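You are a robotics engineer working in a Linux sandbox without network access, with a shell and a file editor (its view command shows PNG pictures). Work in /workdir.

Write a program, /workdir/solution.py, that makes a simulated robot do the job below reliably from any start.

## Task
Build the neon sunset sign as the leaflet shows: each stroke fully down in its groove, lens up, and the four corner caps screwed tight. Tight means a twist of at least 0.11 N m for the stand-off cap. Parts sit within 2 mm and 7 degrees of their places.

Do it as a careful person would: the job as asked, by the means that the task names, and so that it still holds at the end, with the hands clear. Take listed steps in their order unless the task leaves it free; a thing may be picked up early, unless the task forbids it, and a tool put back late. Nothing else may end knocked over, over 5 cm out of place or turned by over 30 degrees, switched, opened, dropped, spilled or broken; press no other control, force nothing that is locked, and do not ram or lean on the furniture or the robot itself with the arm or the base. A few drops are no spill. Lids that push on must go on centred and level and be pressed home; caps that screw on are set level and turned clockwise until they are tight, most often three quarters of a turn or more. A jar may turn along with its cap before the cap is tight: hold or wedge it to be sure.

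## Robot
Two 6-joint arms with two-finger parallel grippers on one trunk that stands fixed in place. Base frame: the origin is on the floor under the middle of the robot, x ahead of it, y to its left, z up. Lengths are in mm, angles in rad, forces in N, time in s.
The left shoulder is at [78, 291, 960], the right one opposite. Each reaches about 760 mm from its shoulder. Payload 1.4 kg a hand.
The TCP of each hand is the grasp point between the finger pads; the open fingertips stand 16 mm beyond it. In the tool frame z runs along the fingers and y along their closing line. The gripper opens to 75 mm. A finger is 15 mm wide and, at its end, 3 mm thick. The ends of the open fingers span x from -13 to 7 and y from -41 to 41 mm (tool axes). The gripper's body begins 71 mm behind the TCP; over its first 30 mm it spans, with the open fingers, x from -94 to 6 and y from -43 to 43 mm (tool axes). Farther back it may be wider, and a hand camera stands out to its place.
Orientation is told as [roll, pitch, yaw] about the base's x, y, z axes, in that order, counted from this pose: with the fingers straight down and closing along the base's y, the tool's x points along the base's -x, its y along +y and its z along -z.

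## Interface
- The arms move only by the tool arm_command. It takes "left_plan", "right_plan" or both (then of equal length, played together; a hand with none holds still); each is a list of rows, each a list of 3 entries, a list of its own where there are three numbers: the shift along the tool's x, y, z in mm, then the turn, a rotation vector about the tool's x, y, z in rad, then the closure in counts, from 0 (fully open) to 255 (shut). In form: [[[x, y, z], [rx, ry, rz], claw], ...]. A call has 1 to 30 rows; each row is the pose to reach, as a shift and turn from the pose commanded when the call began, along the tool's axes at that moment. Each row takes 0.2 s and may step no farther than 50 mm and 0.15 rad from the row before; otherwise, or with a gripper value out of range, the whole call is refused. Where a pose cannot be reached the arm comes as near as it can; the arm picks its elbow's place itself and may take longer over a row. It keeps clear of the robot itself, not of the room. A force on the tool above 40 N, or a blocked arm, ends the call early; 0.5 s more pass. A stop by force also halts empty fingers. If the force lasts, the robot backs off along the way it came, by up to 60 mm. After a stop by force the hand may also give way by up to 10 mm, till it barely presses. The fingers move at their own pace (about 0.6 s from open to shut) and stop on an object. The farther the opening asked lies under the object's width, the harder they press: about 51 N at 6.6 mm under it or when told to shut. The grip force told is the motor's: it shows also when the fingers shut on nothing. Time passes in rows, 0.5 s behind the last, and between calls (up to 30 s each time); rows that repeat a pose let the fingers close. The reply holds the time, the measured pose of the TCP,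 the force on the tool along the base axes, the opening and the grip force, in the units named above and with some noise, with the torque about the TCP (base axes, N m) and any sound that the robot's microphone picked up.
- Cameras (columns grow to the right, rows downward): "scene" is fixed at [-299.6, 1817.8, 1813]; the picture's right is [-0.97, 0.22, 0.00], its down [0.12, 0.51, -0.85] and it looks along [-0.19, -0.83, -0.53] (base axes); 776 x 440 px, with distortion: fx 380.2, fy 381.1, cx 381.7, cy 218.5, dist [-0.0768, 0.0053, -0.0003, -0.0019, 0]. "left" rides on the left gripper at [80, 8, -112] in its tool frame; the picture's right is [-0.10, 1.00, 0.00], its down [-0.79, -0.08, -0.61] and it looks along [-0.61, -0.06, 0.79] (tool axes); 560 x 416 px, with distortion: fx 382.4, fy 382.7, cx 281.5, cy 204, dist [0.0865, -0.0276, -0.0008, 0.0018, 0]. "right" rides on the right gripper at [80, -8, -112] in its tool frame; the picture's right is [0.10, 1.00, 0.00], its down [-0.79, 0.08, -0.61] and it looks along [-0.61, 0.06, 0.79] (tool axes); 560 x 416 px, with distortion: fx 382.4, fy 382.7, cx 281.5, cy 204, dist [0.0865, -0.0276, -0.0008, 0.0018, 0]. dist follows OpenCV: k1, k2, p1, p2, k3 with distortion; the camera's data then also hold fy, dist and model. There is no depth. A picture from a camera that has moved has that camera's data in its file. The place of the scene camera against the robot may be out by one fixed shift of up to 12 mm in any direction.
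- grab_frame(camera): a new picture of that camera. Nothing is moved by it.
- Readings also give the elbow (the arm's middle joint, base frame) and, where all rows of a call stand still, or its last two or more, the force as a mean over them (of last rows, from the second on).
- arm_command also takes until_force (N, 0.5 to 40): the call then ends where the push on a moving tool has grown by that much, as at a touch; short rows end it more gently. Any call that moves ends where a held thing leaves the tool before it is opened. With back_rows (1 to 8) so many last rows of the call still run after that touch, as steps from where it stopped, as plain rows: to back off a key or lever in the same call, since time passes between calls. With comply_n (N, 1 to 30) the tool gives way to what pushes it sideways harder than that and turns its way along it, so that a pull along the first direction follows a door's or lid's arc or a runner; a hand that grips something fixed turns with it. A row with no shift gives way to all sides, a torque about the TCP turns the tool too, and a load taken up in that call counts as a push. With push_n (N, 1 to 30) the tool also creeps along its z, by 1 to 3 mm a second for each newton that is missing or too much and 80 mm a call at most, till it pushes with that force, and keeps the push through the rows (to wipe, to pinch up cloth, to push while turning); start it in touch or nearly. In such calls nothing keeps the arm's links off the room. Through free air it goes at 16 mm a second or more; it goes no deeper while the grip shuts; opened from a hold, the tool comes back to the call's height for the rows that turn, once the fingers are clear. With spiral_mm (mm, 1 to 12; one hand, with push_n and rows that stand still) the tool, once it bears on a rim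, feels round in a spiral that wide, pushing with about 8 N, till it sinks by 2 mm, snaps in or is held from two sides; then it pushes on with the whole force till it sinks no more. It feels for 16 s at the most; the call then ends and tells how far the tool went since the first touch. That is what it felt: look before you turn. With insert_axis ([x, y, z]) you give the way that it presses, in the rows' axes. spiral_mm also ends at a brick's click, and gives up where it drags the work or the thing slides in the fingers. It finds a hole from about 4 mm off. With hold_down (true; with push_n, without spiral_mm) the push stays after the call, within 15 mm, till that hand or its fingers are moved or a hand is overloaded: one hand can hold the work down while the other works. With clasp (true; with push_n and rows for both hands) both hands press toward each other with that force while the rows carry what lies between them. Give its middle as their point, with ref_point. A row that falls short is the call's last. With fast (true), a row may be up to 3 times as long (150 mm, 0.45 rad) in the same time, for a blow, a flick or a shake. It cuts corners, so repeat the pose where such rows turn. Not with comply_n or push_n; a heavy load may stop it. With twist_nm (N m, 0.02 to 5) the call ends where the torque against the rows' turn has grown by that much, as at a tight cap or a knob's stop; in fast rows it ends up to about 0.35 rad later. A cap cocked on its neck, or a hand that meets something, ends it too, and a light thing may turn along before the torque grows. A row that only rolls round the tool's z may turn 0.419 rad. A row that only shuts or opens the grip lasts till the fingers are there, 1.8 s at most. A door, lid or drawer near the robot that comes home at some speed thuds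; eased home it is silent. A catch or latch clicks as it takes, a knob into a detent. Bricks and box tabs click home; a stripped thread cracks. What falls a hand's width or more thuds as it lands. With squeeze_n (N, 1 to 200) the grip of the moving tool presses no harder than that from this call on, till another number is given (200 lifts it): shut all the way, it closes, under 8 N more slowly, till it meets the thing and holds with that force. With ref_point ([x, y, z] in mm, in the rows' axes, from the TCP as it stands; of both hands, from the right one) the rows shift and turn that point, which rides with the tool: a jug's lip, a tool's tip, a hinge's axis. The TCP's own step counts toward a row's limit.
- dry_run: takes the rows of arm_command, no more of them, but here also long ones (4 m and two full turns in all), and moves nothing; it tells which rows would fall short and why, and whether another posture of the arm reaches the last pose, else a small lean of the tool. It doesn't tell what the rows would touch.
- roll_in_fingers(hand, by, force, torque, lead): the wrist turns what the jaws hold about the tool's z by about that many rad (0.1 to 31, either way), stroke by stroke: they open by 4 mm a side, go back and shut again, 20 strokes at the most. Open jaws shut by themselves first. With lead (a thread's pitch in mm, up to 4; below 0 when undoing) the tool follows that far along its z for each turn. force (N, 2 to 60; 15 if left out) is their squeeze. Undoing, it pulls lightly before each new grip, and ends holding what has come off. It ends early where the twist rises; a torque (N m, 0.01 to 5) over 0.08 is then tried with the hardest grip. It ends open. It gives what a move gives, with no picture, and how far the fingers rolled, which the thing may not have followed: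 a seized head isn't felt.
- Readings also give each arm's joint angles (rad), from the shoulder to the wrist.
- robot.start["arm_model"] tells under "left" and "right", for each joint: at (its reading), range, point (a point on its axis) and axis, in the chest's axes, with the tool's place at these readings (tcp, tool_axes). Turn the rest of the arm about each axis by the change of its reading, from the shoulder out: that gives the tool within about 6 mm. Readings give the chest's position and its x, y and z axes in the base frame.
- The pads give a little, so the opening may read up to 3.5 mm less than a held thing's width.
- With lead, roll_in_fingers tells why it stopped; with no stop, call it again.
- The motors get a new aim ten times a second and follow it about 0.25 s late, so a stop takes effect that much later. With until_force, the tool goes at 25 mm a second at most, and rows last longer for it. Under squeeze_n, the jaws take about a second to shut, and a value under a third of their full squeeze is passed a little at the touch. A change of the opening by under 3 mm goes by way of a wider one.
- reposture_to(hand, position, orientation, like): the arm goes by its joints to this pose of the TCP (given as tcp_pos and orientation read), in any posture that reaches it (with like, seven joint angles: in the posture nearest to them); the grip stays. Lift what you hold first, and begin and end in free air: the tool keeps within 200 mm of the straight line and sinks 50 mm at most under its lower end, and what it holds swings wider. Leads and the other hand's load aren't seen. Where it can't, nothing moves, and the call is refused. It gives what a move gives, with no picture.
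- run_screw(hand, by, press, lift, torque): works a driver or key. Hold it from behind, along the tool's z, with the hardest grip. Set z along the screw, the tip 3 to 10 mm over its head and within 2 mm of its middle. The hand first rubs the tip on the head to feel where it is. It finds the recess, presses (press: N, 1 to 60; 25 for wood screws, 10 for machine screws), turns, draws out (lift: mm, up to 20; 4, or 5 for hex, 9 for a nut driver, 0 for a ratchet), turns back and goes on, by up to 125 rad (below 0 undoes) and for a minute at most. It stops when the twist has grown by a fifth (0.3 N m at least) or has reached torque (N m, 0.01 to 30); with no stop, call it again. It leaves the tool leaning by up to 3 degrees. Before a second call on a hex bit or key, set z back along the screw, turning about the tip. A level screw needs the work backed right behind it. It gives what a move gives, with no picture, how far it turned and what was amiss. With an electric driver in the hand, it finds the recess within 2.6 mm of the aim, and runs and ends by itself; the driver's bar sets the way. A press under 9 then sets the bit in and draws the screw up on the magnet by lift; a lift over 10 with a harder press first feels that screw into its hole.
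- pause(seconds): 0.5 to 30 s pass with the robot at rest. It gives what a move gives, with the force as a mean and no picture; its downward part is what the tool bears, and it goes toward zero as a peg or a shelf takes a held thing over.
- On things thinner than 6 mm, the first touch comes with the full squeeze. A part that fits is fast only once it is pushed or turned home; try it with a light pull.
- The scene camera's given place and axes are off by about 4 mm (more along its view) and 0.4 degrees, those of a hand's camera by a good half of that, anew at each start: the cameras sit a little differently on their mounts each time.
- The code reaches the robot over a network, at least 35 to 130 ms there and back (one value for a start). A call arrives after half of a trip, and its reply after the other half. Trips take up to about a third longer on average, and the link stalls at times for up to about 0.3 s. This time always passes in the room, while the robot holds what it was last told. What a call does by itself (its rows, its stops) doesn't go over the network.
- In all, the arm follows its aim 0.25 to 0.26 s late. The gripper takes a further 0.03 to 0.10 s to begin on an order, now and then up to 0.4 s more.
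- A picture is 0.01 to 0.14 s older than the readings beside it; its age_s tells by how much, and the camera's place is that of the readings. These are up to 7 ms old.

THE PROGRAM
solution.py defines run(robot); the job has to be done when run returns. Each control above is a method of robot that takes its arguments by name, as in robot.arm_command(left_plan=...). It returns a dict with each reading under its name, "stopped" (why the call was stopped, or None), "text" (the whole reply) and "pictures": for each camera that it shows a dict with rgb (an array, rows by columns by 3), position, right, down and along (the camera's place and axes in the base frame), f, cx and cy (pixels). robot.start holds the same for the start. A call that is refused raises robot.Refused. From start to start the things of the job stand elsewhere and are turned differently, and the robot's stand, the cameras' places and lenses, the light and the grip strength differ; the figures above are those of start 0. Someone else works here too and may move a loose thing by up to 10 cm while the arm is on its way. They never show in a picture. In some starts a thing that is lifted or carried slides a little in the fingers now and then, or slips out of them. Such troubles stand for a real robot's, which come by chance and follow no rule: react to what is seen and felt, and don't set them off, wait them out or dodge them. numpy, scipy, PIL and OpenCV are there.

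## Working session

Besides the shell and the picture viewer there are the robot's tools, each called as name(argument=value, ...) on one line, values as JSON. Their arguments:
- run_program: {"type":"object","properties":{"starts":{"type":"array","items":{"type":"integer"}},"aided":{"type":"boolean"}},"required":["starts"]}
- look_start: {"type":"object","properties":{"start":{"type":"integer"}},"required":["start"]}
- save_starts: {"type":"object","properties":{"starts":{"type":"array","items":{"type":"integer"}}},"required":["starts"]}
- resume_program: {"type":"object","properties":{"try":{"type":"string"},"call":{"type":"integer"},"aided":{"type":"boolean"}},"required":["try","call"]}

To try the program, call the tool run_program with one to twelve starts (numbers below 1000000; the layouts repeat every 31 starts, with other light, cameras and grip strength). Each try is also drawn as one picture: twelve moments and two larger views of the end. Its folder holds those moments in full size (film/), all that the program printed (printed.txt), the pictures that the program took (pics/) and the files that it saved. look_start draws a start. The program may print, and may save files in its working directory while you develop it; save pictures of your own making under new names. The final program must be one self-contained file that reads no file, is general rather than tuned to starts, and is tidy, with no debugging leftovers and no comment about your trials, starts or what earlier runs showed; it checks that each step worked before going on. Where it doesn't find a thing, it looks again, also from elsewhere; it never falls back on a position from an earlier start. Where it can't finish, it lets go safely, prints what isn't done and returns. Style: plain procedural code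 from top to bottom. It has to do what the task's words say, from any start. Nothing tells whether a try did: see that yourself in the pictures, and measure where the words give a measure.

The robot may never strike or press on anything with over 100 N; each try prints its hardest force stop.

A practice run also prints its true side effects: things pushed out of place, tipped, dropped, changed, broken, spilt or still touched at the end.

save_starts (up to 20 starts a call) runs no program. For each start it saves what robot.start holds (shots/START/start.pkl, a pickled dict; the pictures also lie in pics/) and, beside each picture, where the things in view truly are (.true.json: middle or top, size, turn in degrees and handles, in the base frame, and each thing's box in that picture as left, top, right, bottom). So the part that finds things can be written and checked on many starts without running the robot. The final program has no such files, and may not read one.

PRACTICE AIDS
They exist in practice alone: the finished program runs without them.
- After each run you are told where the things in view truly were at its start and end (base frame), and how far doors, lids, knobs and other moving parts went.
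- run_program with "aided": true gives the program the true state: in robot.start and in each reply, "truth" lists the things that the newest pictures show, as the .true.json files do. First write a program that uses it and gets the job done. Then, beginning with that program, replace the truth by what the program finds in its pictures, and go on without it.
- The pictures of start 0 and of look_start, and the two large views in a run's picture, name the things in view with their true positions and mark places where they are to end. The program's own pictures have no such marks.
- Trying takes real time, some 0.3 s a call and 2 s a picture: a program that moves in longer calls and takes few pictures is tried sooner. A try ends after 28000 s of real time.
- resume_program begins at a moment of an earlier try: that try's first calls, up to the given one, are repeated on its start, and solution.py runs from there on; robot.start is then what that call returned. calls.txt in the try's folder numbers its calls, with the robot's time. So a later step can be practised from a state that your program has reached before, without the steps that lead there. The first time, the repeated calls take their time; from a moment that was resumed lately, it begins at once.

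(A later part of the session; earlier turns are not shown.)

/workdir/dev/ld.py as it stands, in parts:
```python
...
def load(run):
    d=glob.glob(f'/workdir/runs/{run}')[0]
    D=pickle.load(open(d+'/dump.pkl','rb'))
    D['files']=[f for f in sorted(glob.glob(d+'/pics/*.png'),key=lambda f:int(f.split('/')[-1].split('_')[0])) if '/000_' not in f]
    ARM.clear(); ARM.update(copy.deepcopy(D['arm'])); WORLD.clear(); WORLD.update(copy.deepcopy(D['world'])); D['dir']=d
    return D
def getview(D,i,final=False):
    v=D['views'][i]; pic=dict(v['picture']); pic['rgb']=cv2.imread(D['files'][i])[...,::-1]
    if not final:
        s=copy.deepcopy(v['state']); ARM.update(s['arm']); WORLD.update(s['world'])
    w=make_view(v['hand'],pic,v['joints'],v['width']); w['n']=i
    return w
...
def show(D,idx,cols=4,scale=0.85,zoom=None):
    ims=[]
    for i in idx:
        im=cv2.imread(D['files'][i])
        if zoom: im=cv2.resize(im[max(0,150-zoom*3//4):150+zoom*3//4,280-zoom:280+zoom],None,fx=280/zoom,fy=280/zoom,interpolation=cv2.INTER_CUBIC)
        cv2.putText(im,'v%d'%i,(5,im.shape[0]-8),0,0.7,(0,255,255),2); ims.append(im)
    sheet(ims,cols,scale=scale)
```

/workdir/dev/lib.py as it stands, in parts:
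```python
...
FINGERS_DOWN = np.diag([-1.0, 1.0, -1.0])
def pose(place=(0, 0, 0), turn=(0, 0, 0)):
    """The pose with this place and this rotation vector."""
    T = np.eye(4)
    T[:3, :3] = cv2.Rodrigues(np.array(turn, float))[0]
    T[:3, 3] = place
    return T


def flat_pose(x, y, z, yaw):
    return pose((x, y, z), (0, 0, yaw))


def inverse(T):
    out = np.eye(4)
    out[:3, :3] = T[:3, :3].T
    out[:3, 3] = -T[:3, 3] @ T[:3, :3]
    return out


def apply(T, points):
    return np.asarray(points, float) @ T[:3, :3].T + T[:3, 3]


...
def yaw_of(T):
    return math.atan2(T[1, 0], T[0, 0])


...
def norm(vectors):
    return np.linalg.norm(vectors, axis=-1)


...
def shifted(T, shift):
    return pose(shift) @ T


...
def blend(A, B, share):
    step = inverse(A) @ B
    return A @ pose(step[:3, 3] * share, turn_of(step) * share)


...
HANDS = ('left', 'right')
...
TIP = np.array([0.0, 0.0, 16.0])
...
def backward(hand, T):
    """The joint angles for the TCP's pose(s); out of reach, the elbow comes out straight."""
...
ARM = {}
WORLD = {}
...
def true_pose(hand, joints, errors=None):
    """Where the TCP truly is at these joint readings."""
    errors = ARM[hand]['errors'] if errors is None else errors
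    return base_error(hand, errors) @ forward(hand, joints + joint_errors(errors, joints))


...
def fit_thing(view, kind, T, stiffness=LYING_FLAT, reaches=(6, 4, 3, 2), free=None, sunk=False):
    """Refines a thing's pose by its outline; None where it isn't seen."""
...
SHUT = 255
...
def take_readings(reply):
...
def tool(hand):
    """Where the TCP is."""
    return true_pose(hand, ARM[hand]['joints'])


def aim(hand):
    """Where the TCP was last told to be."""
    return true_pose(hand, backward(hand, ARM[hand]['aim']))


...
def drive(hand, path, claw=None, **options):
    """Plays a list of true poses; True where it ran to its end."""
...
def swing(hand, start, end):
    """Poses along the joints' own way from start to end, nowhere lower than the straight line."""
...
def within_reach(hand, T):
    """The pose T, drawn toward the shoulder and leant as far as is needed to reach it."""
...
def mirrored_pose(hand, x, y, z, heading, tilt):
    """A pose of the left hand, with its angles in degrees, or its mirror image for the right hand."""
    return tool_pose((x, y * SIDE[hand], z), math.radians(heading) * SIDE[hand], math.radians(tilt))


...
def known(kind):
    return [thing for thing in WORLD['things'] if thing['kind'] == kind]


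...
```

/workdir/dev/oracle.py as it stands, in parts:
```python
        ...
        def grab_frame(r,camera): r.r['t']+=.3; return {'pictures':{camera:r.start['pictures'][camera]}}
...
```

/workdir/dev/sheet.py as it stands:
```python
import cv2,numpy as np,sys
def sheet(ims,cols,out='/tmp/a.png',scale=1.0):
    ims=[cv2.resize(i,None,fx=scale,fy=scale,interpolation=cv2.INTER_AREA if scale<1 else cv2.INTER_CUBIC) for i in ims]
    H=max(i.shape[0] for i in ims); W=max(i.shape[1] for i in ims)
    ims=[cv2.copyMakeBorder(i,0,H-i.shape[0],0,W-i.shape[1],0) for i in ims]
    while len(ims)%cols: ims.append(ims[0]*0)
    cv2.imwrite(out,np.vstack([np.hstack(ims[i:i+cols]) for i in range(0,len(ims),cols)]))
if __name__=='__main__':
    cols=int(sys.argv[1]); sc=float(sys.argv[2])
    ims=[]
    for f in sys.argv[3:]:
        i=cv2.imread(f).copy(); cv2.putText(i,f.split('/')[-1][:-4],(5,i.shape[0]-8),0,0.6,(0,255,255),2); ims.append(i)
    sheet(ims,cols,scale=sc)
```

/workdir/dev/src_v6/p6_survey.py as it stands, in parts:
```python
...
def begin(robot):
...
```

```bash
cd /workdir/dev; sed -n '169,270p' ../runs/025_start57/log.txt | grep -v "shown\|TEXT" | cut -c1-190; cat > t.py <<'E'
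from ld import *
D=load('025_start57')
show(D,[78,79,80,82,83,86,87,88,89],cols=3,scale=0.9)
E
python t.py
```

```text
[356 c232 v73] RAKE sun [794.72, 230.85] [757.02, 219.91, 743.0] 0.0
[361 c234 v74]   grip None ([-0.0, 0.0, -0.1], 0.1, 1.37)
[361 c234 v74]   refit sun [2.16, -2.7, -0.15] -1.62 48 0.45 0.96
[361 c234 v74]   settle [-1.5, -5.3, -32.51] [-0.09, 0.84, -0.28]
[363 c235 v74]   settle [-8.99, 1.54, -22.93] [0.38, 2.77, 0.19]
[364 c236 v74]   settle [-13.21, 1.93, -21.37] [0.35, 3.18, 0.17]
[366 c237 v74]   settle [-11.64, 1.76, -20.79] [0.45, 3.63, 0.18]
[375 c244 v77]   grip ([-0.0, 0.1, 0.0], 0.22, 1.24) ([0.1, 0.1, 0.3], 0.27, 1.21)
[377 c245 v77] DOWN jib [0.96, 0.78, 2.49]
[381 c248 v77] SEARCH sun [741.12, 233.4, 739.85]
[385 c250 v78]   take_in sun [('sun', [765.0, 240.0, 740.0], 0.76)]
[385 c250 v78] PLAN sun ('left', 5.9, [765.0, 240.0, 740.0], 'tilt', 50, 'skew', 0, [388.0, 256.0])
[387 c252 v79]   take_in sun []
[387 c252 v79] SEARCH sun [765.11, 240.03, 740.0]
[390 c254 v80]   take_in sun []
[395 c256 v81]   take_in sun [('sun', [769.0, 240.0, 740.0], 0.89)]
[395 c256 v81] PLAN sun ('left', 6.3, [769.0, 240.0, 740.0], 'tilt', 50, 'skew', 0, [388.0, 256.0])
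[398 c258 v82]   refit sun [16.21, 1.35, -0.87] 1.01 94 0.82 0.55
[398 c258 v82] PLAN sun ('left', 9.0, [786.0, 242.0, 739.0], 'tilt', 50, 'skew', 2, [388.0, 232.0])
[400 c260 v83]   refit sun [7.16, -3.47, 0.06] -3.83 10 0.09 1.39
[400 c260 v83]   take_in sun []
[400 c260 v83] SEARCH sun [785.59, 241.84, 739.13]
[403 c262 v84]   take_in sun []
[408 c264 v85]   take_in sun [('sun', [763.0, 241.0, 740.0], 0.81)]
[408 c264 v85] PLAN sun ('left', 5.8, [763.0, 241.0, 740.0], 'tilt', 50, 'skew', 0, [388.0, 256.0])
[411 c266 v86]   refit sun [5.53, 1.56, -1.08] 0.89 83 0.82 0.52
[411 c266 v86]   settle [3.68, 2.48, -35.06] [0.01, 0.93, 1.23]
[413 c267 v86]   settle [-0.78, 0.59, 1.16] [-0.07, -0.23, 0.23]
[413 c268 v87]   refit sun [-3.26, -2.12, -0.14] -4.61 11 0.1 1.38
[413 c268 v87]   take_in sun []
[413 c268 v87] SEARCH sun [768.51, 242.95, 738.92]
[416 c270 v88]   take_in sun []
[420 c272 v89]   take_in sun []
[424 c273 v89] STOPPED stopped in row 16 (left hand): the force on the tool passed its limit at 45 N (the readings are from after the stop); the commanded pose is now the measured one
[428 c275 v90]   locate (618, 0.98, [447.7, -7.0, 769.9], -87.5, 0.1) [([434.0, 9.0], -85.0)]
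[436 c280 v91]   take_in sun [('sun', [762.0, 241.0, 740.0], 0.84), ('sun', [762.0, 241.0, 740.0], 0.84)]
[436 c280 v91] PLAN sun ('left', 5.8, [762.0, 241.0, 740.0], 'tilt', 50, 'skew', 0, [388.0, 256.0])
[440 c282 v92]   take_in sun []
[440 c282 v92] SEARCH sun [761.65, 240.93, 740.0]
[443 c284 v93]   take_in sun []
[447 c286 v94]   take_in sun [('sun', [771.0, 240.0, 740.0], 0.89)]
[447 c286 v94] PLAN sun ('left', 6.3, [771.0, 240.0, 740.0], 'tilt', 50, 'skew', 0, [388.0, 232.0])
[451 c288 v95]   refit sun [15.38, 0.63, 2.96] 0.31 74 0.65 0.64
[451 c288 v95] PLAN sun ('left', 8.9, [787.0, 240.0, 743.0], 'tilt', 50, 'skew', 2, [388.0, 232.0])
[453 c290 v96]   take_in sun []
[453 c290 v96] SEARCH sun [786.52, 240.22, 742.96]
[456 c292 v97]   take_in sun []
[461 c294 v98]   take_in sun [('sun', [762.0, 242.0, 740.0], 0.85)]
[461 c294 v98] PLAN sun ('left', 5.8, [762.0, 242.0, 740.0], 'tilt', 50, 'skew', 0, [388.0, 256.0])
[464 c296 v99]   refit sun [6.92, 0.99, -0.77] 0.76 85 0.81 0.51
[464 c296 v99]   settle [6.5, 2.03, -33.58] [-0.16, 0.52, 1.25]
[466 c297 v99]   settle [-0.6, 0.35, 2.06] [0.13, -0.24, -0.2]
[466 c298 v100]   refit sun [-9.29, -1.85, -0.19] -7.0 8 0.07 1.41
[466 c298 v100]   take_in sun []
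[466 c298 v100] SEARCH sun [768.57, 242.55, 739.23]
[469 c300 v101]   take_in sun []
[473 c302 v102]   take_in sun [('sun', [759.0, 244.0, 740.0], 0.54)]
[473 c302 v102] PLAN sun ('left', 5.8, [759.0, 244.0, 740.0], 'tilt', 50, 'skew', 0, [388.0, 256.0])
[477 c304 v103]   take_in sun []
[477 c304 v103] SEARCH sun [759.03, 243.96, 740.0]
[479 c306 v104]   take_in sun []
[482 c308 v105]   take_in sun []
[486 c310 v106]   take_in sun [('sun', [769.0, 240.0, 740.0], 0.92)]
[486 c310 v106] PLAN sun ('left', 6.1, [769.0, 240.0, 740.0], 'tilt', 50, 'skew', 0, [388.0, 232.0])
[490 c312 v107]   refit sun [7.96, 1.33, 2.39] 0.43 82 0.72 0.58
[490 c312 v107]   settle [10.2, 2.32, -19.48] [-0.03, -0.37, 0.89]
[492 c313 v107]   settle [26.64, -1.5, 53.41] [-0.89, -7.04, -0.04]
[494 c314 v107]   settle [-8.93, -0.77, -24.68] [0.23, 2.59, -0.3]
[494 c315 v108]   take_in sun []
[494 c315 v108] SEARCH sun [776.97, 241.39, 742.39]
[497 c316 v108] STOPPED stopped in row 10 (left hand): the arm was blocked; the commanded pose is now the measured one
[497 c317 v109]   take_in sun []
[498 c318 v109] STOPPED stopped in row 1 (left hand): the arm was blocked; the commanded pose is now the measured one
[503 c321 v110]   take_in sun [('sun', [762.0, 241.0, 740.0], 0.83)]
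[503 c321 v110] PLAN sun ('left', 5.8, [762.0, 241.0, 740.0], 'tilt', 50, 'skew', 0, [388.0, 256.0])
[507 c323 v111]   refit sun [6.45, 2.13, -1.17] 1.08 87 0.83 0.56
[507 c323 v111]   settle [4.1, 4.14, -32.31] [-0.12, 0.65, 1.61]
[509 c324 v111]   settle [-1.72, -0.56, -2.42] [0.1, 0.4, -0.21]
[509 c325 v112]   refit sun [5.03, -0.45, -0.73] 0.03 80 0.7 0.68
[509 c325 v112] PLAN sun ('left', 6.6, [773.0, 243.0, 738.0], 'tilt', 50, 'skew', 0, [388.0, 232.0])
[511 c327 v113]   take_in sun []
[511 c327 v113] SEARCH sun [773.1, 242.62, 738.1]
[513 c329 v114]   take_in sun []
[518 c331 v115]   take_in sun [('sun', [761.0, 241.0, 740.0], 0.72)]
[518 c331 v115] PLAN sun ('left', 5.8, [761.0, 241.0, 740.0], 'tilt', 50, 'skew', 0, [388.0, 256.0])
[521 c333 v116]   refit sun [7.54, 2.01, -0.81] 3.25 84 0.82 0.52
[521 c333 v116]   settle [4.41, 2.79, -34.2] [-0.4, 0.9, 3.53]
[523 c334 v116]   settle [3.71, -1.42, 10.77] [0.39, -1.47, 0.1]
[525 c335 v116]   settle [0.24, -0.49, -1.43] [-0.02, 0.81, -0.23]
[525 c336 v117]   refit sun [8.33, -2.44, 2.87] -2.41 62 0.57 0.77
[525 c336 v117] PLAN sun ('left', 8.2, [777.0, 240.0, 742.0], 'tilt', 50, 'skew', 2, [388.0, 232.0])
[527 c338 v118]   refit sun [-5.63, 2.88, -1.5] 0.31 93 0.83 0.51
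[527 c338 v118]   settle [-5.58, 5.64, -29.24] [0.07, 0.04, 0.28]
[529 c339 v118]   settle [3.51, -2.33, -0.22] [-0.03, -0.34, 0.06]
[530 c340 v118]   settle [-3.39, -0.41, 1.98] [0.04, 0.39, 0.22]
[530 c341 v119]   refit sun [-5.6, -0.28, -2.68] -0.11 79 0.71 0.73
[530 c341 v119] FAILED 0
```

View /tmp/a.png

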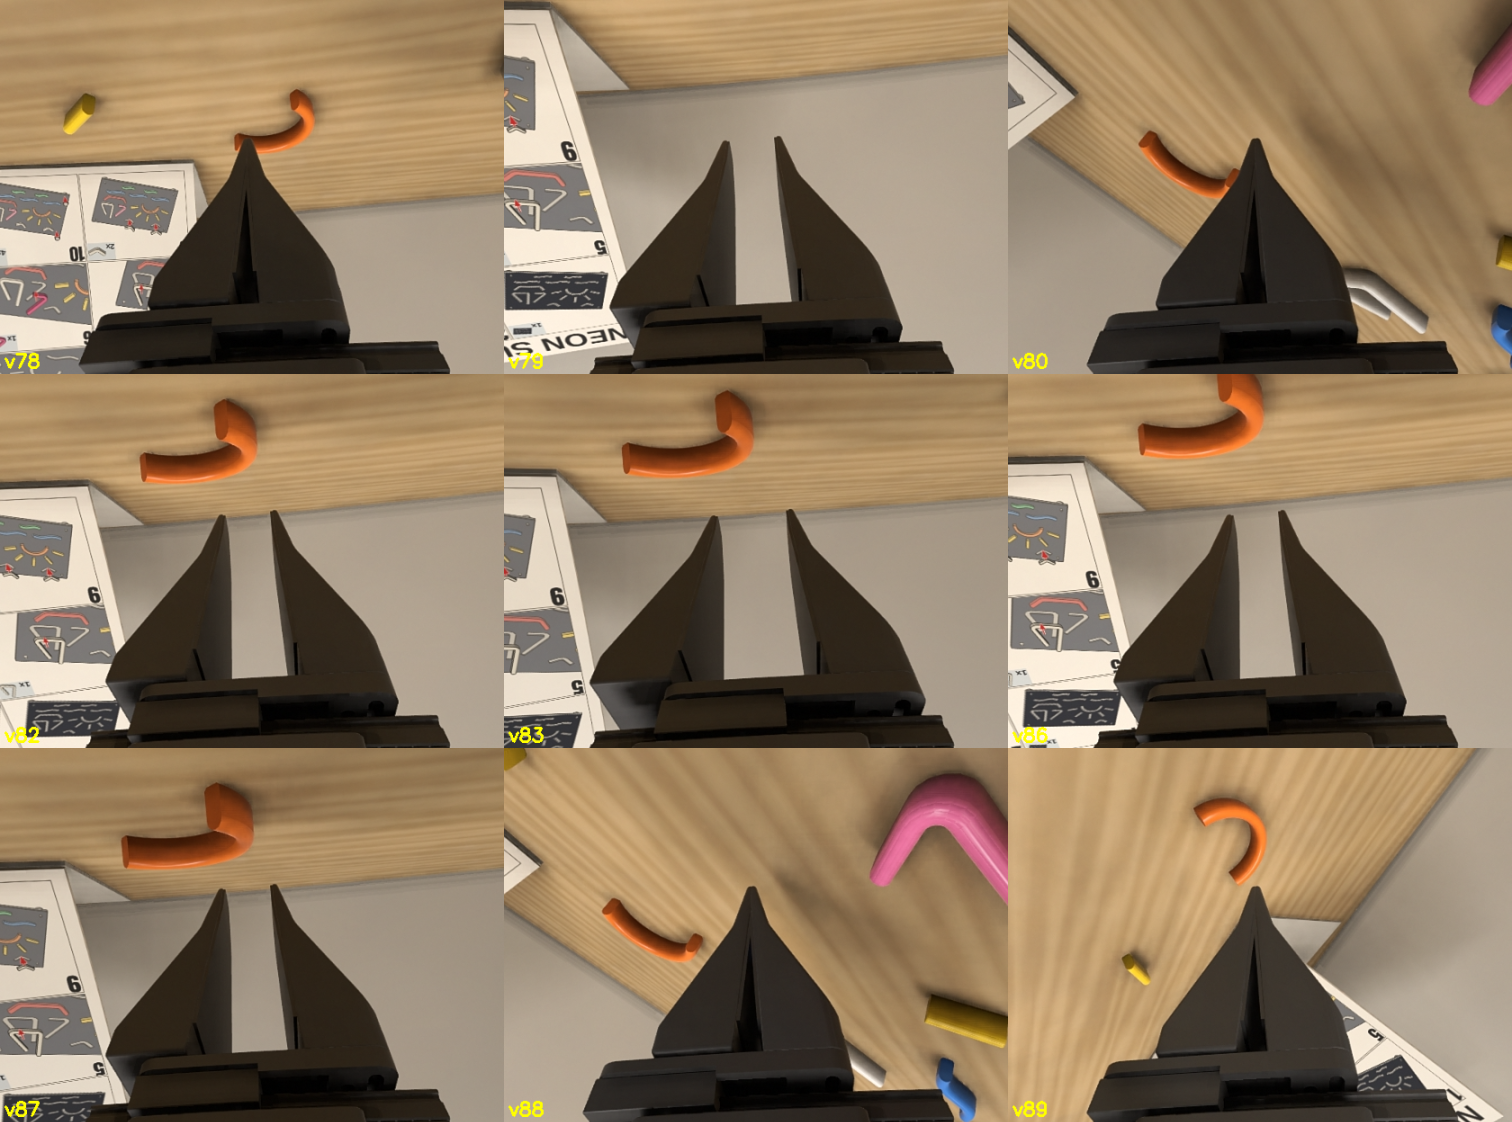

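```bash
cd /workdir/dev; cat > tr.py <<'E'
from ld import *
import sys
D=load(sys.argv[1]); hand=sys.argv[2]; spans=np.array(sys.argv[3:],float).reshape(-1,2)
for tag,r,aims in D['trace']:
    if any(t0<=r['t']<=t1 for t0,t1 in spans):
        T=pose(r[hand+'_tcp_pos']); T[:3,:3]=Rotation.from_euler('xyz',r[hand+'_orientation']).as_matrix()@FINGERS_DOWN
        q=backward(hand,T); qa=backward(hand,aims[hand])
        tp=apply(true_pose(hand,q),TIP); ta=apply(true_pose(hand,qa),TIP)
        print('%.0f'%r['t'],tag[:3],'q',np.round(q,2),'lag°',np.round(np.degrees(qa-q),1),'tip',tp.round(1),'aim-tip',(ta-tp).round(1),'F',np.round(r[hand+'_force']),'w',r[hand+'_width'],(r['stopped'] or '')[:20])
E
python tr.py 025_start57 left 358 372 386 387 412 428 488 499; grep -n "TEXT" ../runs/025_start57/log.txt | sed -n '1,12p' | cut -c1-250; python - <<'E'
from ld import *
D=load('025_start57'); print(np.degrees(ARM['left']['errors'][:6]).round(1))
v=getview(D,87); print([ (t['name'],t['centre']) for t in D['views'][87]['truth']])
print([(t['kind'],t['pose'][:2,3].round().tolist()) for t in WORLD['things']])
E
```

```text
361 dri q [ 0.04  1.31  0.69  0.37  1.44 -0.09] lag° [ 0.2  0.4  0.6 -0.2 -0.2  0.1] tip [746.4 223.7 784.9] aim-tip [-3.7 -2.6 -8.4] F [-4. -1.  1.] w 6.5 
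363 dri q [ 0.05  1.35  0.67  0.31  1.44 -0.08] lag° [0.2 2.3 0.1 1.2 0.  0.1] tip [753.9 216.8 775.4] aim-tip [-13.   -1.  -31.2] F [-3.  1.  5.] w 6.5 
364 dri q [ 0.05  1.38  0.61  0.33  1.44 -0.08] lag° [0.2 2.3 2.8 1.7 0.2 0.2] tip [758.2 216.4 773.8] aim-tip [-27.3   1.1 -52. ] F [-7.  0.  7.] w 6.5 
366 dri q [ 0.05  1.36  0.67  0.28  1.44 -0.08] lag° [0.2 3.8 2.1 4.7 0.4 0.2] tip [756.6 216.6 773.2] aim-tip [-41.    3.1 -71.1] F [-2.  0.  8.] w 6.6 
368 dri q [ 0.04  1.24  0.84  0.54  1.46 -0.12] lag° [-0.   2.1  0.9  8.4  0.7  0. ] tip [684.  231.9 747.6] aim-tip [-48.6   7.  -40.2] F [10. -0.  2.] w 6.5 
369 dri q [ 0.05  1.28  0.75  0.61  1.47 -0.11] lag° [-0.2  2.1  1.5  6.4  0.5 -0.1] tip [684.1 230.2 747.4] aim-tip [-43.1   8.3 -40. ] F [-6. -1.  4.] w 6.5 
371 dri q [ 0.04  1.24  0.7   0.71  1.46 -0.11] lag° [ 0.1 -0.8  0.1 -0.1  0.3  0.1] tip [681.7 230.8 777.5] aim-tip [ 2.4 -0.7  7.9] F [ 3.  1. -1.] w 6.5 
413 dri q [0.01 1.43 0.53 0.42 1.62 0.06] lag° [-0.1  0.1  1.2 -0.6  0.3  0.4] tip [755.9 266.2 762.2] aim-tip [-3.   1.8 -7.9] F [ 6. -0.  0.] w 18.9 
416 dri q [0.03 0.95 1.16 0.4  1.58 1.07] lag° [ 0.2  1.9 -1.4  1.5 -0.2  0.2] tip [686.1 215.5 833.7] aim-tip [ -3.4  -2.5 -14.5] F [-9.  0.  0.] w 0.2 
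420 dri q [ 0.05  1.27  0.47  0.99  1.58 -1.  ] lag° [ 0.2 -0.6  1.1 -0.7 -0.1 -0.2] tip [691.3 279.9 824.6] aim-tip [ 0.1 -1.8  1. ] F [ 9.  0. -0.] w 0.2 
424 dri q [-0.45 -0.21  2.06  1.13  1.62 -0.05] lag° [-0.8 -0.8  6.2  6.1 -2.4  5.2] tip [281.1 410.6 955.7] aim-tip [-49.1 -30.6 -25.7] F [-0.  0. -1.] w 0.2 stopped in row 16 (l
428 dri q [-0.45 -0.21  2.05  1.15  1.62 -0.04] lag° [-0.  -0.   0.2 -1.2  0.1 -0.4] tip [277.1 408.  955.8] aim-tip [ 3.9  2.6 -0.1] F [-2.  0. -3.] w 0.2 
490 dri q [0.05 1.32 0.64 0.43 1.76 0.18] lag° [-0.   1.  -2.6  1.5  0.4  0.2] tip [747.5 262.5 786.2] aim-tip [2.4 1.1 3.2] F [-1.  0. -0.] w 18.9 
492 dri q [0.05 1.56 0.39 0.56 1.77 0.19] lag° [-0.2 -3.2  1.3 -2.   0.1  0.2] tip [731.1 266.3 713.3] aim-tip [15.2  1.  33.2] F [-1.  0. -0.] w 18.9 
494 dri q [0.04 1.46 0.37 0.5  1.77 0.19] lag° [-0.1 -2.   2.7 -2.  -0.1  0.1] tip [766.6 265.6 791.4] aim-tip [ 3.3  0.6 10.3] F [-0. -0.  0.] w 18.9 
497 dri q [0.04 0.96 1.11 0.41 1.58 1.07] lag° [-0.2  3.8 -3.5  3.6 -0.5  0.3] tip [695.8 210.3 849. ] aim-tip [ -4.7   1.4 -26.3] F [-8.  1. -0.] w 0.1 stopped in row 10 (l
498 dri q [0.04 0.96 1.14 0.42 1.58 1.07] lag° [ 0.  -0.3 -1.8 -0.3  0.1  0. ] tip [685.4 211.  832.6] aim-tip [10.4 -0.7 16.4] F [-6.  1. -1.] w 0.1 stopped in row 1 (le
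204:[424 c273 v89] TEXT stopped in row 16 (left hand): the force on the tool passed its limit at 45 N (the readings are from after the stop); the commanded pose is now the measured one
242:[497 c316 v108] TEXT stopped in row 10 (left hand): the arm was blocked; the commanded pose is now the measured one
245:[498 c318 v109] TEXT stopped in row 1 (left hand): the arm was blocked; the commanded pose is now the measured one
859:[1473 c883 v256] TEXT stopped in row 16 (right hand): the torque grew by the amount asked; the commanded pose is now the measured one
863:[1479 c888 v256] TEXT stopped in row 3 (right hand): the torque grew by the amount asked; the commanded pose is now the measured one
935:[1678 c980 v274] TEXT stopped in row 16 (left hand): the torque grew by the amount asked; the commanded pose is now the measured one
939:[1687 c985 v274] TEXT stopped in row 4 (left hand): the torque grew by the amount asked; the commanded pose is now the measured one
1003:[1844 c1063 v286] TEXT stopped in row 16 (right hand): the torque grew by the amount asked; the commanded pose is now the measured one
1007:[1850 c1068 v286] TEXT stopped in row 3 (right hand): the torque grew by the amount asked; the commanded pose is now the measured one
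1061:[2002 c1135 v296] TEXT stopped in row 16 (left hand): the torque grew by the amount asked; the commanded pose is now the measured one
1065:[2009 c1140 v296] TEXT stopped in row 4 (left hand): the torque grew by the amount asked; the commanded pose is now the measured one
[ 2.8  0.8  0.1 -6.7 -0.  -1.1]
[('grooved backboard', [434.0, 9.0, 760.0]), ('neon sun', [738.0, 272.0, 748.0]), ('neon ray', [436.0, 248.0, 748.0]), ('neon ray', [323.0, -293.0, 748.0]), ('neon ray', [670.0, -288.0, 748.0]), ('neon hull', [485.0, -326.0, 748.0]), ('neon mainsail', [680.0, 455.0, 748.0]), ('neon jib', [508.0, 269.0, 748.0]), ('long neon wave', [408.0, 425.0, 748.0]), ('long neon wave', [462.0, -374.0, 748.0]), ('long neon wave', [584.0, 479.0, 748.0]), ('short neon wave', [563.0, -202.0, 748.0]), ('short neon wave', [318.0, 355.0, 748.0]), ('neon gull', [437.0, -215.0, 748.0]), ('neon gull', [504.0, -252.0, 748.0]), ('stand-off cap', [480.0, 370.0, 747.0])]
[('ray', [573.0, 347.0]), ('ray', [320.0, -300.0]), ('ray', [703.0, 102.0]), ('short wave', [343.0, 343.0]), ('ray', [666.0, -315.0]), ('short wave', [567.0, -224.0]), ('cap', [505.0, 352.0]), ('cap', [405.0, -297.0]), ('long wave', [436.0, 409.0]), ('long wave', [615.0, 456.0]), ('gull', [442.0, -227.0]), ('mainsail', [712.0, 432.0]), ('hull', [483.0, -344.0]), ('cap', [459.0, 304.0]), ('long wave', [459.0, -391.0]), ('gull', [507.0, -272.0]), ('cap', [364.0, -369.0]), ('ray', [460.0, 232.0]), ('jib', [533.0, 257.0]), ('sun', [769.0, 243.0])]
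```

```bash
cd /workdir/dev; cat > t.py <<'E'
from ld import *
D=load('025_start57'); hand='left'
for tag,r,aims in D['trace']:
    if 486<=r['t']<=504 or 412<r['t']<425:
        T=pose(r[hand+'_tcp_pos']); T[:3,:3]=Rotation.from_euler('xyz',r[hand+'_orientation']).as_matrix()@FINGERS_DOWN
        print('%.1f'%r['t'],tag,np.round(r['left_joint angles'],2),backward(hand,T).round(2),backward(hand,aims[hand]).round(2),r['left_tcp_pos'],aims[hand][:3,3].round(),r['left_elbow'])
E
python t.py; grep -n "492\.\|490\.\|497\." ../runs/025_start57/calls.txt | cut -c1-700 | head; cat ../runs/025_start57/printed.txt | tail -20 | cut -c1-300
```

```text
412.8 drive [0.01 1.43 0.   0.52 0.42 1.62 0.06] [0.01 1.43 0.53 0.42 1.62 0.06] [0.01 1.43 0.55 0.41 1.63 0.07] [725.6, 296.2, 758.0] [722. 298. 750.] [341.1, 297.6, 996.4]
415.9 drive [0.03 0.96 0.   1.16 0.4  1.58 1.07] [0.03 0.95 1.16 0.4  1.58 1.07] [0.03 0.99 1.13 0.43 1.57 1.07] [659.2, 243.9, 831.0] [656. 241. 818.] [294.6, 292.8, 1114.1]
420.4 drive [ 0.05  1.26  0.    0.47  0.99  1.58 -1.  ] [ 0.05  1.27  0.47  0.99  1.58 -1.  ] [ 0.05  1.25  0.49  0.98  1.58 -1.01] [659.8, 308.4, 828.6] [660. 307. 830.] [334.0, 284.9, 1037.7]
424.2 drive [-0.45 -0.21  0.    2.06  1.13  1.62 -0.05] [-0.45 -0.21  2.06  1.13  1.62 -0.05] [-0.47 -0.23  2.16  1.23  1.58  0.04] [248.3, 402.8, 966.3] [203. 371. 947.] [28.5, 284.3, 1220.3]
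486.4 drive [ 0.05  1.16  0.    0.65  0.9   1.58 -1.  ] [ 0.05  1.16  0.65  0.91  1.58 -1.  ] [ 0.05  1.15  0.69  0.88  1.58 -1.01] [653.0, 308.4, 836.0] [650. 307. 830.] [324.4, 287.3, 1063.5]
490.3 drive [0.05 1.33 0.   0.64 0.43 1.76 0.18] [0.05 1.32 0.64 0.43 1.76 0.18] [0.05 1.34 0.59 0.45 1.76 0.18] [717.5, 291.1, 782.1] [720. 292. 785.] [336.6, 288.6, 1026.6]
492.2 drive [0.05 1.55 0.   0.39 0.56 1.77 0.19] [0.05 1.56 0.39 0.56 1.77 0.19] [0.05 1.5  0.41 0.53 1.77 0.19] [700.9, 293.8, 713.0] [716. 295. 744.] [342.6, 289.3, 961.3]
493.8 drive [0.04 1.45 0.   0.39 0.49 1.77 0.19] [0.04 1.46 0.37 0.5  1.77 0.19] [0.04 1.43 0.42 0.47 1.77 0.19] [736.8, 294.8, 786.0] [740. 296. 796.] [341.5, 286.6, 992.3]
496.9 drive [0.04 0.96 0.   1.11 0.41 1.58 1.06] [0.04 0.96 1.11 0.41 1.58 1.07] [0.04 1.02 1.05 0.48 1.57 1.07] [669.2, 239.3, 845.4] [664. 240. 821.] [295.4, 288.4, 1113.2]
498.3 drive [0.04 0.96 0.   1.14 0.42 1.58 1.06] [0.04 0.96 1.14 0.42 1.58 1.07] [0.04 0.96 1.11 0.41 1.58 1.07] [658.7, 239.5, 830.2] [669. 239. 845.] [296.3, 290.0, 1111.3]
499.1 anchor [0.04 0.96 0.   1.19 0.42 1.58 1.07] [0.04 0.96 1.19 0.41 1.58 1.07] [0.04 0.96 1.14 0.42 1.58 1.07] [646.6, 239.5, 816.4] [659. 240. 830.] [297.1, 291.5, 1110.0]
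503.4 drive [ 0.05  0.98  0.    1.15  0.42  1.58 -1.  ] [ 0.05  0.98  1.15  0.41  1.58 -1.  ] [ 0.06  0.99  1.15  0.41  1.58 -1.01] [655.1, 307.0, 815.4] [655. 306. 812.] [299.2, 285.9, 1104.5]
311:311 490.3 s arm_command
312:312 490.3 s grab_frame
313:313 492.2 s arm_command
317:317 497.0 s grab_frame
899:899 1492.0 s grab_frame
Not done: sun (step 1)
```

```bash
cd /workdir/dev; cat > t.py <<'E'
from ld import *
D=load('025_start57')
ims=[]
for i in (74,78,82,83,86,87,95,99,100,107,111,112,116,117,118,119):
    v=getview(D,i); th=known('sun')
    best=None
    T0=th[0]['pose'] if th else flat_pose(765,240,740,0)
    if not th:
        T0=getview(D,i+1) and known('sun')[0]['pose']; v=getview(D,i)
    for dx in (-20,-10,0,10):
      for dz in (-18,-12,-6,0,6):
        f=fit_thing(v,'sun',shifted(T0,(dx,0,dz)),np.diag(1/np.square([50,50,50,0.003,0.003,1])),(12,10,7,5,3,2,2))
        if f and (best is None or f['miss']<best['miss']): best=f
    tip=apply(true_pose('left',v['joints']),TIP)
    print(i,v['joints'].round(2),'tip',tip.round(),best and (best['pose'][:3,3].round(1),round(math.degrees(yaw_of(best['pose']))),round(best['miss'],2),round(best['share'],2)),[t['centre'] for t in D['views'][i]['truth'] if 'sun' in t['name']])
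E
python t.py
```

```text
74 [ 0.04  1.31  0.69  0.37  1.44 -0.09] tip [746. 224. 785.] (array([797.7, 228.1, 739.5]), -30, np.float64(1.0), np.float64(0.41)) [[773.0, 262.0, 748.0]]
78 [0.07 1.08 0.81 0.84 1.57 0.03] tip [651. 234. 823.] (array([764.3, 240. , 740.5]), -48, np.float64(0.35), np.float64(0.93)) [[738.0, 272.0, 748.0]]
82 [0.01 1.39 0.5  0.49 1.6  0.04] tip [757. 264. 789.] (array([785.9, 241.8, 739. ]), -48, np.float64(0.53), np.float64(0.82)) [[738.0, 272.0, 748.0]]
83 [0.04 1.42 0.45 0.53 1.73 0.16] tip [752. 263. 781.] (array([778.4, 238.8, 728.5]), -48, np.float64(0.6), np.float64(0.82)) [[738.0, 272.0, 748.0]]
86 [0.01 1.28 0.69 0.39 1.61 0.05] tip [751. 264. 798.] (array([769.6, 242.8, 738.5]), -48, np.float64(0.52), np.float64(0.86)) [[738.0, 272.0, 748.0]]
87 [0.01 1.43 0.53 0.42 1.62 0.06] tip [756. 266. 762.] (array([767.9, 242.2, 723.7]), -48, np.float64(0.7), np.float64(0.63)) [[738.0, 272.0, 748.0]]
95 [0.05 1.35 0.57 0.46 1.76 0.18] tip [752. 261. 791.] (array([784.4, 240.4, 743.7]), -47, np.float64(0.58), np.float64(0.77)) [[738.0, 272.0, 748.0]]
99 [0.01 1.27 0.71 0.38 1.61 0.05] tip [749. 264. 797.] (array([769.1, 242.4, 739. ]), -48, np.float64(0.52), np.float64(0.81)) [[738.0, 272.0, 748.0]]
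100 [0.01 1.43 0.53 0.42 1.62 0.07] tip [756. 266. 762.] (array([766.5, 241.9, 722.5]), -48, np.float64(0.8), np.float64(0.59)) [[738.0, 272.0, 748.0]]
107 [0.05 1.32 0.64 0.43 1.76 0.18] tip [748. 262. 786.] (array([775.8, 241.5, 742.8]), -47, np.float64(0.57), np.float64(0.78)) [[738.0, 272.0, 748.0]]
111 [0.02 1.29 0.68 0.39 1.6  0.04] tip [751. 263. 796.] (array([765.1, 243.4, 739.8]), -46, np.float64(0.52), np.float64(0.78)) [[738.0, 272.0, 748.0]]
112 [0.01 1.4  0.57 0.39 1.62 0.06] tip [757. 268. 766.] (array([773.6, 242.5, 738. ]), -48, np.float64(0.67), np.float64(0.71)) [[738.0, 272.0, 748.0]]
116 [0.01 1.28 0.69 0.38 1.57 0.01] tip [751. 264. 798.] (array([765.8, 243.2, 740.1]), -46, np.float64(0.52), np.float64(0.78)) [[738.0, 272.0, 748.0]]
117 [0.01 1.38 0.63 0.35 1.62 0.06] tip [755. 267. 765.] (array([774.1, 241.1, 742.7]), -49, np.float64(0.76), np.float64(0.62)) [[736.0, 273.0, 748.0]]
118 [ 0.01  1.32  0.61  0.43  1.54 -0.  ] tip [753. 260. 794.] (array([771.9, 243.1, 740.3]), -50, np.float64(0.49), np.float64(0.84)) [[736.0, 273.0, 748.0]]
119 [-0.    1.35  0.7   0.32  1.53 -0.01] tip [750. 266. 763.] (array([767.1, 242.4, 737.5]), -50, np.float64(0.72), np.float64(0.66)) [[736.0, 273.0, 748.0]]
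```

```bash
cd /workdir/dev; cat > t.py <<'E'
from ld import *
for s in (33,36,42,43,44,45,46,47,49,50,57,59):
    D=load('025_start%d'%s); out={h:[] for h in HANDS}
    for i,v in enumerate(D['views']):
        p=v['picture']; h=v['hand']
        cam=v['state']['arm'][h]['read']@np.eye(4)
        C=np.eye(4); C[:3,3]=p['position']; C[:3,:3]=np.c_[p['right'],p['down'],p['along']]
        out[h].append((i,(inverse(cam)@C)[:3,3],v['joints'][2]))
    for h in HANDS:
        P=np.array([o[1] for o in out[h]]); d=norm(P-np.median(P,0)); el=np.array([o[2] for o in out[h]])
        print(s,h,len(d),'med %.2f p90 %.1f max %.1f'%(np.median(d),np.percentile(d,90),d.max()),'n>1.5:',(d>1.5).sum(), [(out[h][k][0],round(float(d[k]),1),round(float(el[k]),1)) for k in np.argsort(-d)[:6]])
print(D['views'][5]['picture'].keys())
E
python t.py
```

```text
33 left 80 med 0.29 p90 0.5 max 1.8 n>1.5: 1 [(142, 1.8, 0.6), (163, 0.9, 0.9), (109, 0.8, 1.1), (162, 0.7, 0.9), (290, 0.6, 0.8), (42, 0.6, 1.6)]
33 right 216 med 0.45 p90 1.1 max 3.3 n>1.5: 10 [(68, 3.3, 0.7), (65, 3.0, 0.6), (236, 2.5, 0.5), (272, 2.5, 0.5), (237, 2.2, 0.6), (62, 2.1, 0.5)]
36 left 83 med 0.38 p90 0.9 max 1.9 n>1.5: 1 [(35, 1.9, 0.6), (46, 1.0, 1.9), (159, 1.0, 0.8), (197, 1.0, 0.6), (66, 0.9, 0.5), (41, 0.9, 1.5)]
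36 right 119 med 0.49 p90 0.9 max 1.7 n>1.5: 2 [(169, 1.7, 1.3), (188, 1.5, 2.4), (174, 1.0, 1.4), (80, 1.0, 1.8), (138, 1.0, 0.9), (60, 1.0, 1.1)]
42 left 152 med 0.30 p90 0.6 max 1.8 n>1.5: 1 [(96, 1.8, 1.6), (164, 1.3, 0.6), (234, 1.3, 0.9), (255, 0.9, 2.1), (203, 0.9, 0.6), (75, 0.8, 1.0)]
42 right 127 med 0.42 p90 0.8 max 2.9 n>1.5: 2 [(108, 2.9, 0.5), (105, 2.6, 0.9), (56, 1.5, 0.6), (176, 1.1, 1.5), (246, 1.1, 1.1), (181, 1.1, 1.2)]
43 left 127 med 0.32 p90 0.6 max 1.9 n>1.5: 3 [(225, 1.9, 0.5), (227, 1.8, 0.5), (226, 1.6, 0.5), (97, 1.3, 0.9), (192, 1.0, 0.4), (61, 0.9, 1.9)]
43 right 245 med 0.45 p90 1.2 max 5.6 n>1.5: 20 [(269, 5.6, 0.6), (263, 4.6, 0.6), (155, 3.3, 0.6), (150, 2.7, 0.6), (245, 2.6, 0.4), (242, 2.4, 0.3)]
44 left 120 med 0.35 p90 0.6 max 4.0 n>1.5: 2 [(123, 4.0, 0.4), (186, 2.1, 1.0), (137, 1.2, 0.6), (187, 1.1, 1.0), (262, 1.0, 1.7), (188, 1.0, 0.8)]
44 right 149 med 0.45 p90 0.9 max 1.6 n>1.5: 1 [(82, 1.6, 0.9), (107, 1.3, 0.9), (50, 1.3, 1.0), (98, 1.2, 1.9), (168, 1.2, 0.7), (171, 1.2, 1.8)]
45 left 162 med 0.33 p90 0.7 max 3.6 n>1.5: 3 [(178, 3.6, 1.3), (188, 1.8, 0.7), (135, 1.6, 1.7), (80, 1.4, 0.8), (184, 1.3, 1.0), (127, 1.3, 2.0)]
45 right 67 med 0.52 p90 0.7 max 1.0 n>1.5: 0 [(142, 1.0, 1.3), (143, 0.9, 1.7), (28, 0.9, 1.8), (90, 0.9, 1.5), (69, 0.8, 1.7), (27, 0.8, 2.0)]
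46 left 97 med 0.27 p90 0.5 max 1.0 n>1.5: 0 [(115, 1.0, 0.6), (82, 0.9, 2.0), (113, 0.8, 0.8), (40, 0.8, 1.4), (12, 0.6, 1.2), (154, 0.6, 1.7)]
46 right 124 med 0.44 p90 0.7 max 1.4 n>1.5: 0 [(200, 1.4, 0.7), (92, 1.1, 1.0), (160, 1.0, 0.9), (152, 0.9, 1.9), (53, 0.9, 1.6), (187, 0.9, 1.0)]
47 left 94 med 0.34 p90 0.7 max 1.7 n>1.5: 1 [(65, 1.7, 1.0), (72, 1.2, 1.5), (178, 1.0, 1.8), (38, 0.9, 1.6), (222, 0.8, 0.8), (180, 0.8, 1.9)]
47 right 158 med 0.46 p90 0.8 max 1.5 n>1.5: 0 [(85, 1.5, 2.1), (107, 1.3, 0.5), (147, 1.1, 1.5), (242, 1.0, 1.0), (211, 1.0, 0.7), (146, 1.0, 1.5)]
49 left 92 med 0.34 p90 0.6 max 1.1 n>1.5: 0 [(96, 1.1, 1.4), (83, 0.9, 0.9), (125, 0.8, 1.6), (16, 0.8, 1.6), (126, 0.7, 1.6), (38, 0.7, 1.8)]
49 right 109 med 0.42 p90 0.7 max 1.5 n>1.5: 0 [(47, 1.5, 1.5), (159, 1.2, 1.1), (49, 1.1, 1.2), (48, 0.9, 1.7), (18, 0.8, 2.1), (137, 0.8, 0.5)]
50 left 92 med 0.30 p90 0.6 max 1.4 n>1.5: 0 [(232, 1.4, 0.6), (119, 1.3, 1.5), (233, 1.2, 0.7), (178, 1.1, 1.2), (97, 0.8, 1.6), (173, 0.8, 0.9)]
50 right 173 med 0.51 p90 0.9 max 1.7 n>1.5: 1 [(68, 1.7, 1.4), (140, 1.3, 0.7), (243, 1.2, 2.2), (122, 1.2, 1.4), (197, 1.1, 1.8), (83, 1.0, 1.5)]
57 left 178 med 0.33 p90 1.2 max 6.1 n>1.5: 10 [(95, 6.1, 0.6), (96, 3.9, 0.5), (105, 2.2, 1.2), (92, 2.0, 0.7), (169, 1.8, 0.4), (108, 1.7, 0.4)]
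57 right 126 med 0.42 p90 0.7 max 1.1 n>1.5: 0 [(45, 1.1, 2.2), (138, 1.1, 1.4), (217, 1.0, 1.1), (245, 0.8, 2.0), (202, 0.8, 2.1), (32, 0.8, 1.3)]
59 left 130 med 0.36 p90 0.7 max 1.8 n>1.5: 2 [(196, 1.8, 1.1), (84, 1.5, 1.6), (206, 1.4, 0.8), (120, 1.4, 0.9), (161, 1.2, 0.9), (190, 1.1, 1.6)]
59 right 96 med 0.43 p90 0.8 max 1.2 n>1.5: 0 [(185, 1.2, 0.8), (172, 1.1, 2.2), (93, 1.0, 0.8), (35, 0.9, 0.8), (72, 0.9, 2.3), (174, 0.8, 2.3)]
dict_keys(['position', 'right', 'down', 'along', 'f', 'cx', 'cy', 'fy', 'dist', 'model', 'age_s'])
```

```bash
cd /workdir/dev; cat src/p6_survey.py | head -60; cat mk.sh; cat > x_ring.py <<'E'

def run(robot):
    begin(robot)
    r = robot.grab_frame(camera='left')
    print(list(r.keys()), r['text'][:300])
    for hand in HANDS:
        def watch(tag, n=8):
            out = [apply(tool(hand), TIP) - apply(aim(hand), TIP)]
            ts = [WORLD['time']]
            for _ in range(n):
                take_readings(robot.pause(seconds=0.5))
                out.append(apply(tool(hand), TIP) - apply(aim(hand), TIP)); ts.append(WORLD['time'])
            print(hand, tag, 'elbow %.2f' % ARM[hand]['joints'][2], 'dt %.2f' % np.diff(ts).mean(), ' '.join('%.0f/%.0f' % (o[0], o[2]) for o in out))
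        def at(x, z, tilt=48):
            return within_reach(hand, mirrored_pose(hand, x, 330, z, 0, tilt))
        drive(hand, swing(hand, aim(hand), at(500, 900, 30)), SHUT); watch('mid', 3)
        drive(hand, swing(hand, aim(hand), at(790, 850))); watch('far')
        for z in (825, 850):
            start, end = aim(hand), at(790, z)
            drive(hand, [blend(start, end, s) for s in (0.35, 0.62, 0.82, 0.94, 1)]); watch('step')
        drive(hand, swing(hand, aim(hand), at(700, 850))); watch('less far')
        for z in (825, 850):
            start, end = aim(hand), at(700, z)
            drive(hand, [blend(start, end, s) for s in (0.35, 0.62, 0.82, 0.94, 1)]); watch('step', 5)
        drive(hand, swing(hand, aim(hand), at(400, 950, 10)))
E
./mk.sh x_ring.py
```

```text
# ---------------------------------------------------------------- the survey

# Place, heading and tilt of the left hand for views of the whole table; the right hand mirrors them.
SURVEY = [(228, 335, 975, 60, 10), (228, 280, 945, 40, -10), (228, 445, 945, -20, 0), (228, 335, 945, -40, 0),
          (170, 170, 945, -50, 10), (315, 140, 955, -32, 10), (422, 108, 945, -28, 14), (468, 225, 975, 0, 20),
          (420, 335, 975, 20, 20), (420, 335, 975, 60, 10)]
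KIT = {**{kind: sum(groove[0] == kind for groove in GROOVES) for kind in LINES}, 'cap': len(STUDS)}
# Distance, roll, tilt, sideways lean and the place looked at, for the calibration's views of the board.
BOARD_VIEWS = [(280, -85, 25, 0, 0, 40), (200, -45, 15, -15, -40, 60), (200, 0, 35, 0, 30, -40),
               (220, 20, -5, 0, -60, 70), (270, 45, 25, 15, 0, 0), (220, 90, 20, 0, 0, 60), (180, -15, 10, 0, -40, 90)]


def begin(robot):
    WORLD.clear()
    WORLD.update(robot=robot, board=flat_pose(-900, 0, BOARD_Z, 0), filled=set(), capped=set(), tight=set(),
                 things=[], fixtures=PLATE, searches=0)
    for hand in HANDS:
        ARM[hand] = {'errors': np.zeros(len(ERROR_SPREAD)), 'sights': [], 'claw': 0, 'adrift': False, 'held': None,
                     'wood': np.array([166.0, 138.0, 99.0])}
        if hand in robot.start['pictures']:
            learn_wood(hand, robot.start['pictures'][hand]['rgb'])
    take_readings(robot.start)
    for hand in HANDS:
        ARM[hand]['aim'] = ARM[hand]['read']


def refreshed(view):
    """The view with its camera's pose by the newest calibration."""
    view['camera'] = true_pose(view['hand'], view['joints']) @ true_mount(view['hand'])
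    view['free'] = free_of_hand(view)
    return view


def board_known():
    return WORLD['board'][0, 3] > 0


def sight_board(view):
    """Looks for the board in a view, and adds what is seen of it to the calibration."""
    board = WORLD['board']
    if board_known():
        fit = search_board(refreshed(view), board[:2, 3], 60, yaw_of(board) + np.radians(np.arange(-15, 16, 3)))
    else:
        fit = search_board(refreshed(view), (500, 0), 270, np.radians(np.arange(0, 360, 4)))
    if fit and fit['hits'] > (80 if board_known() else 150):
        if not board_known():
            WORLD['board'] = levelled(view['camera'] @ fit['relative'], BOARD_Z)
        record_board(view, fit)
        calibrate()
    log('board', view['hand'], fit and (fit['hits'], round(fit['share'], 2)), WORLD['board'][:2, 3])  #DBG


def levelled(T, level):
    return flat_pose(T[0, 3], T[1, 3], level, yaw_of(T))


def off_board(view):
    """A test for places on the table that the board doesn't hide in this view."""
    def test(place):
#!/bin/bash
# usage: mk.sh main.py  -> builds solution.py and dev/lib.py
cd /workdir/dev
cat src/p[1-7]_*.py src/dbg.py > lib.py
cat lib.py ${1:-src/p8_main.py} > ../solution.py
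```

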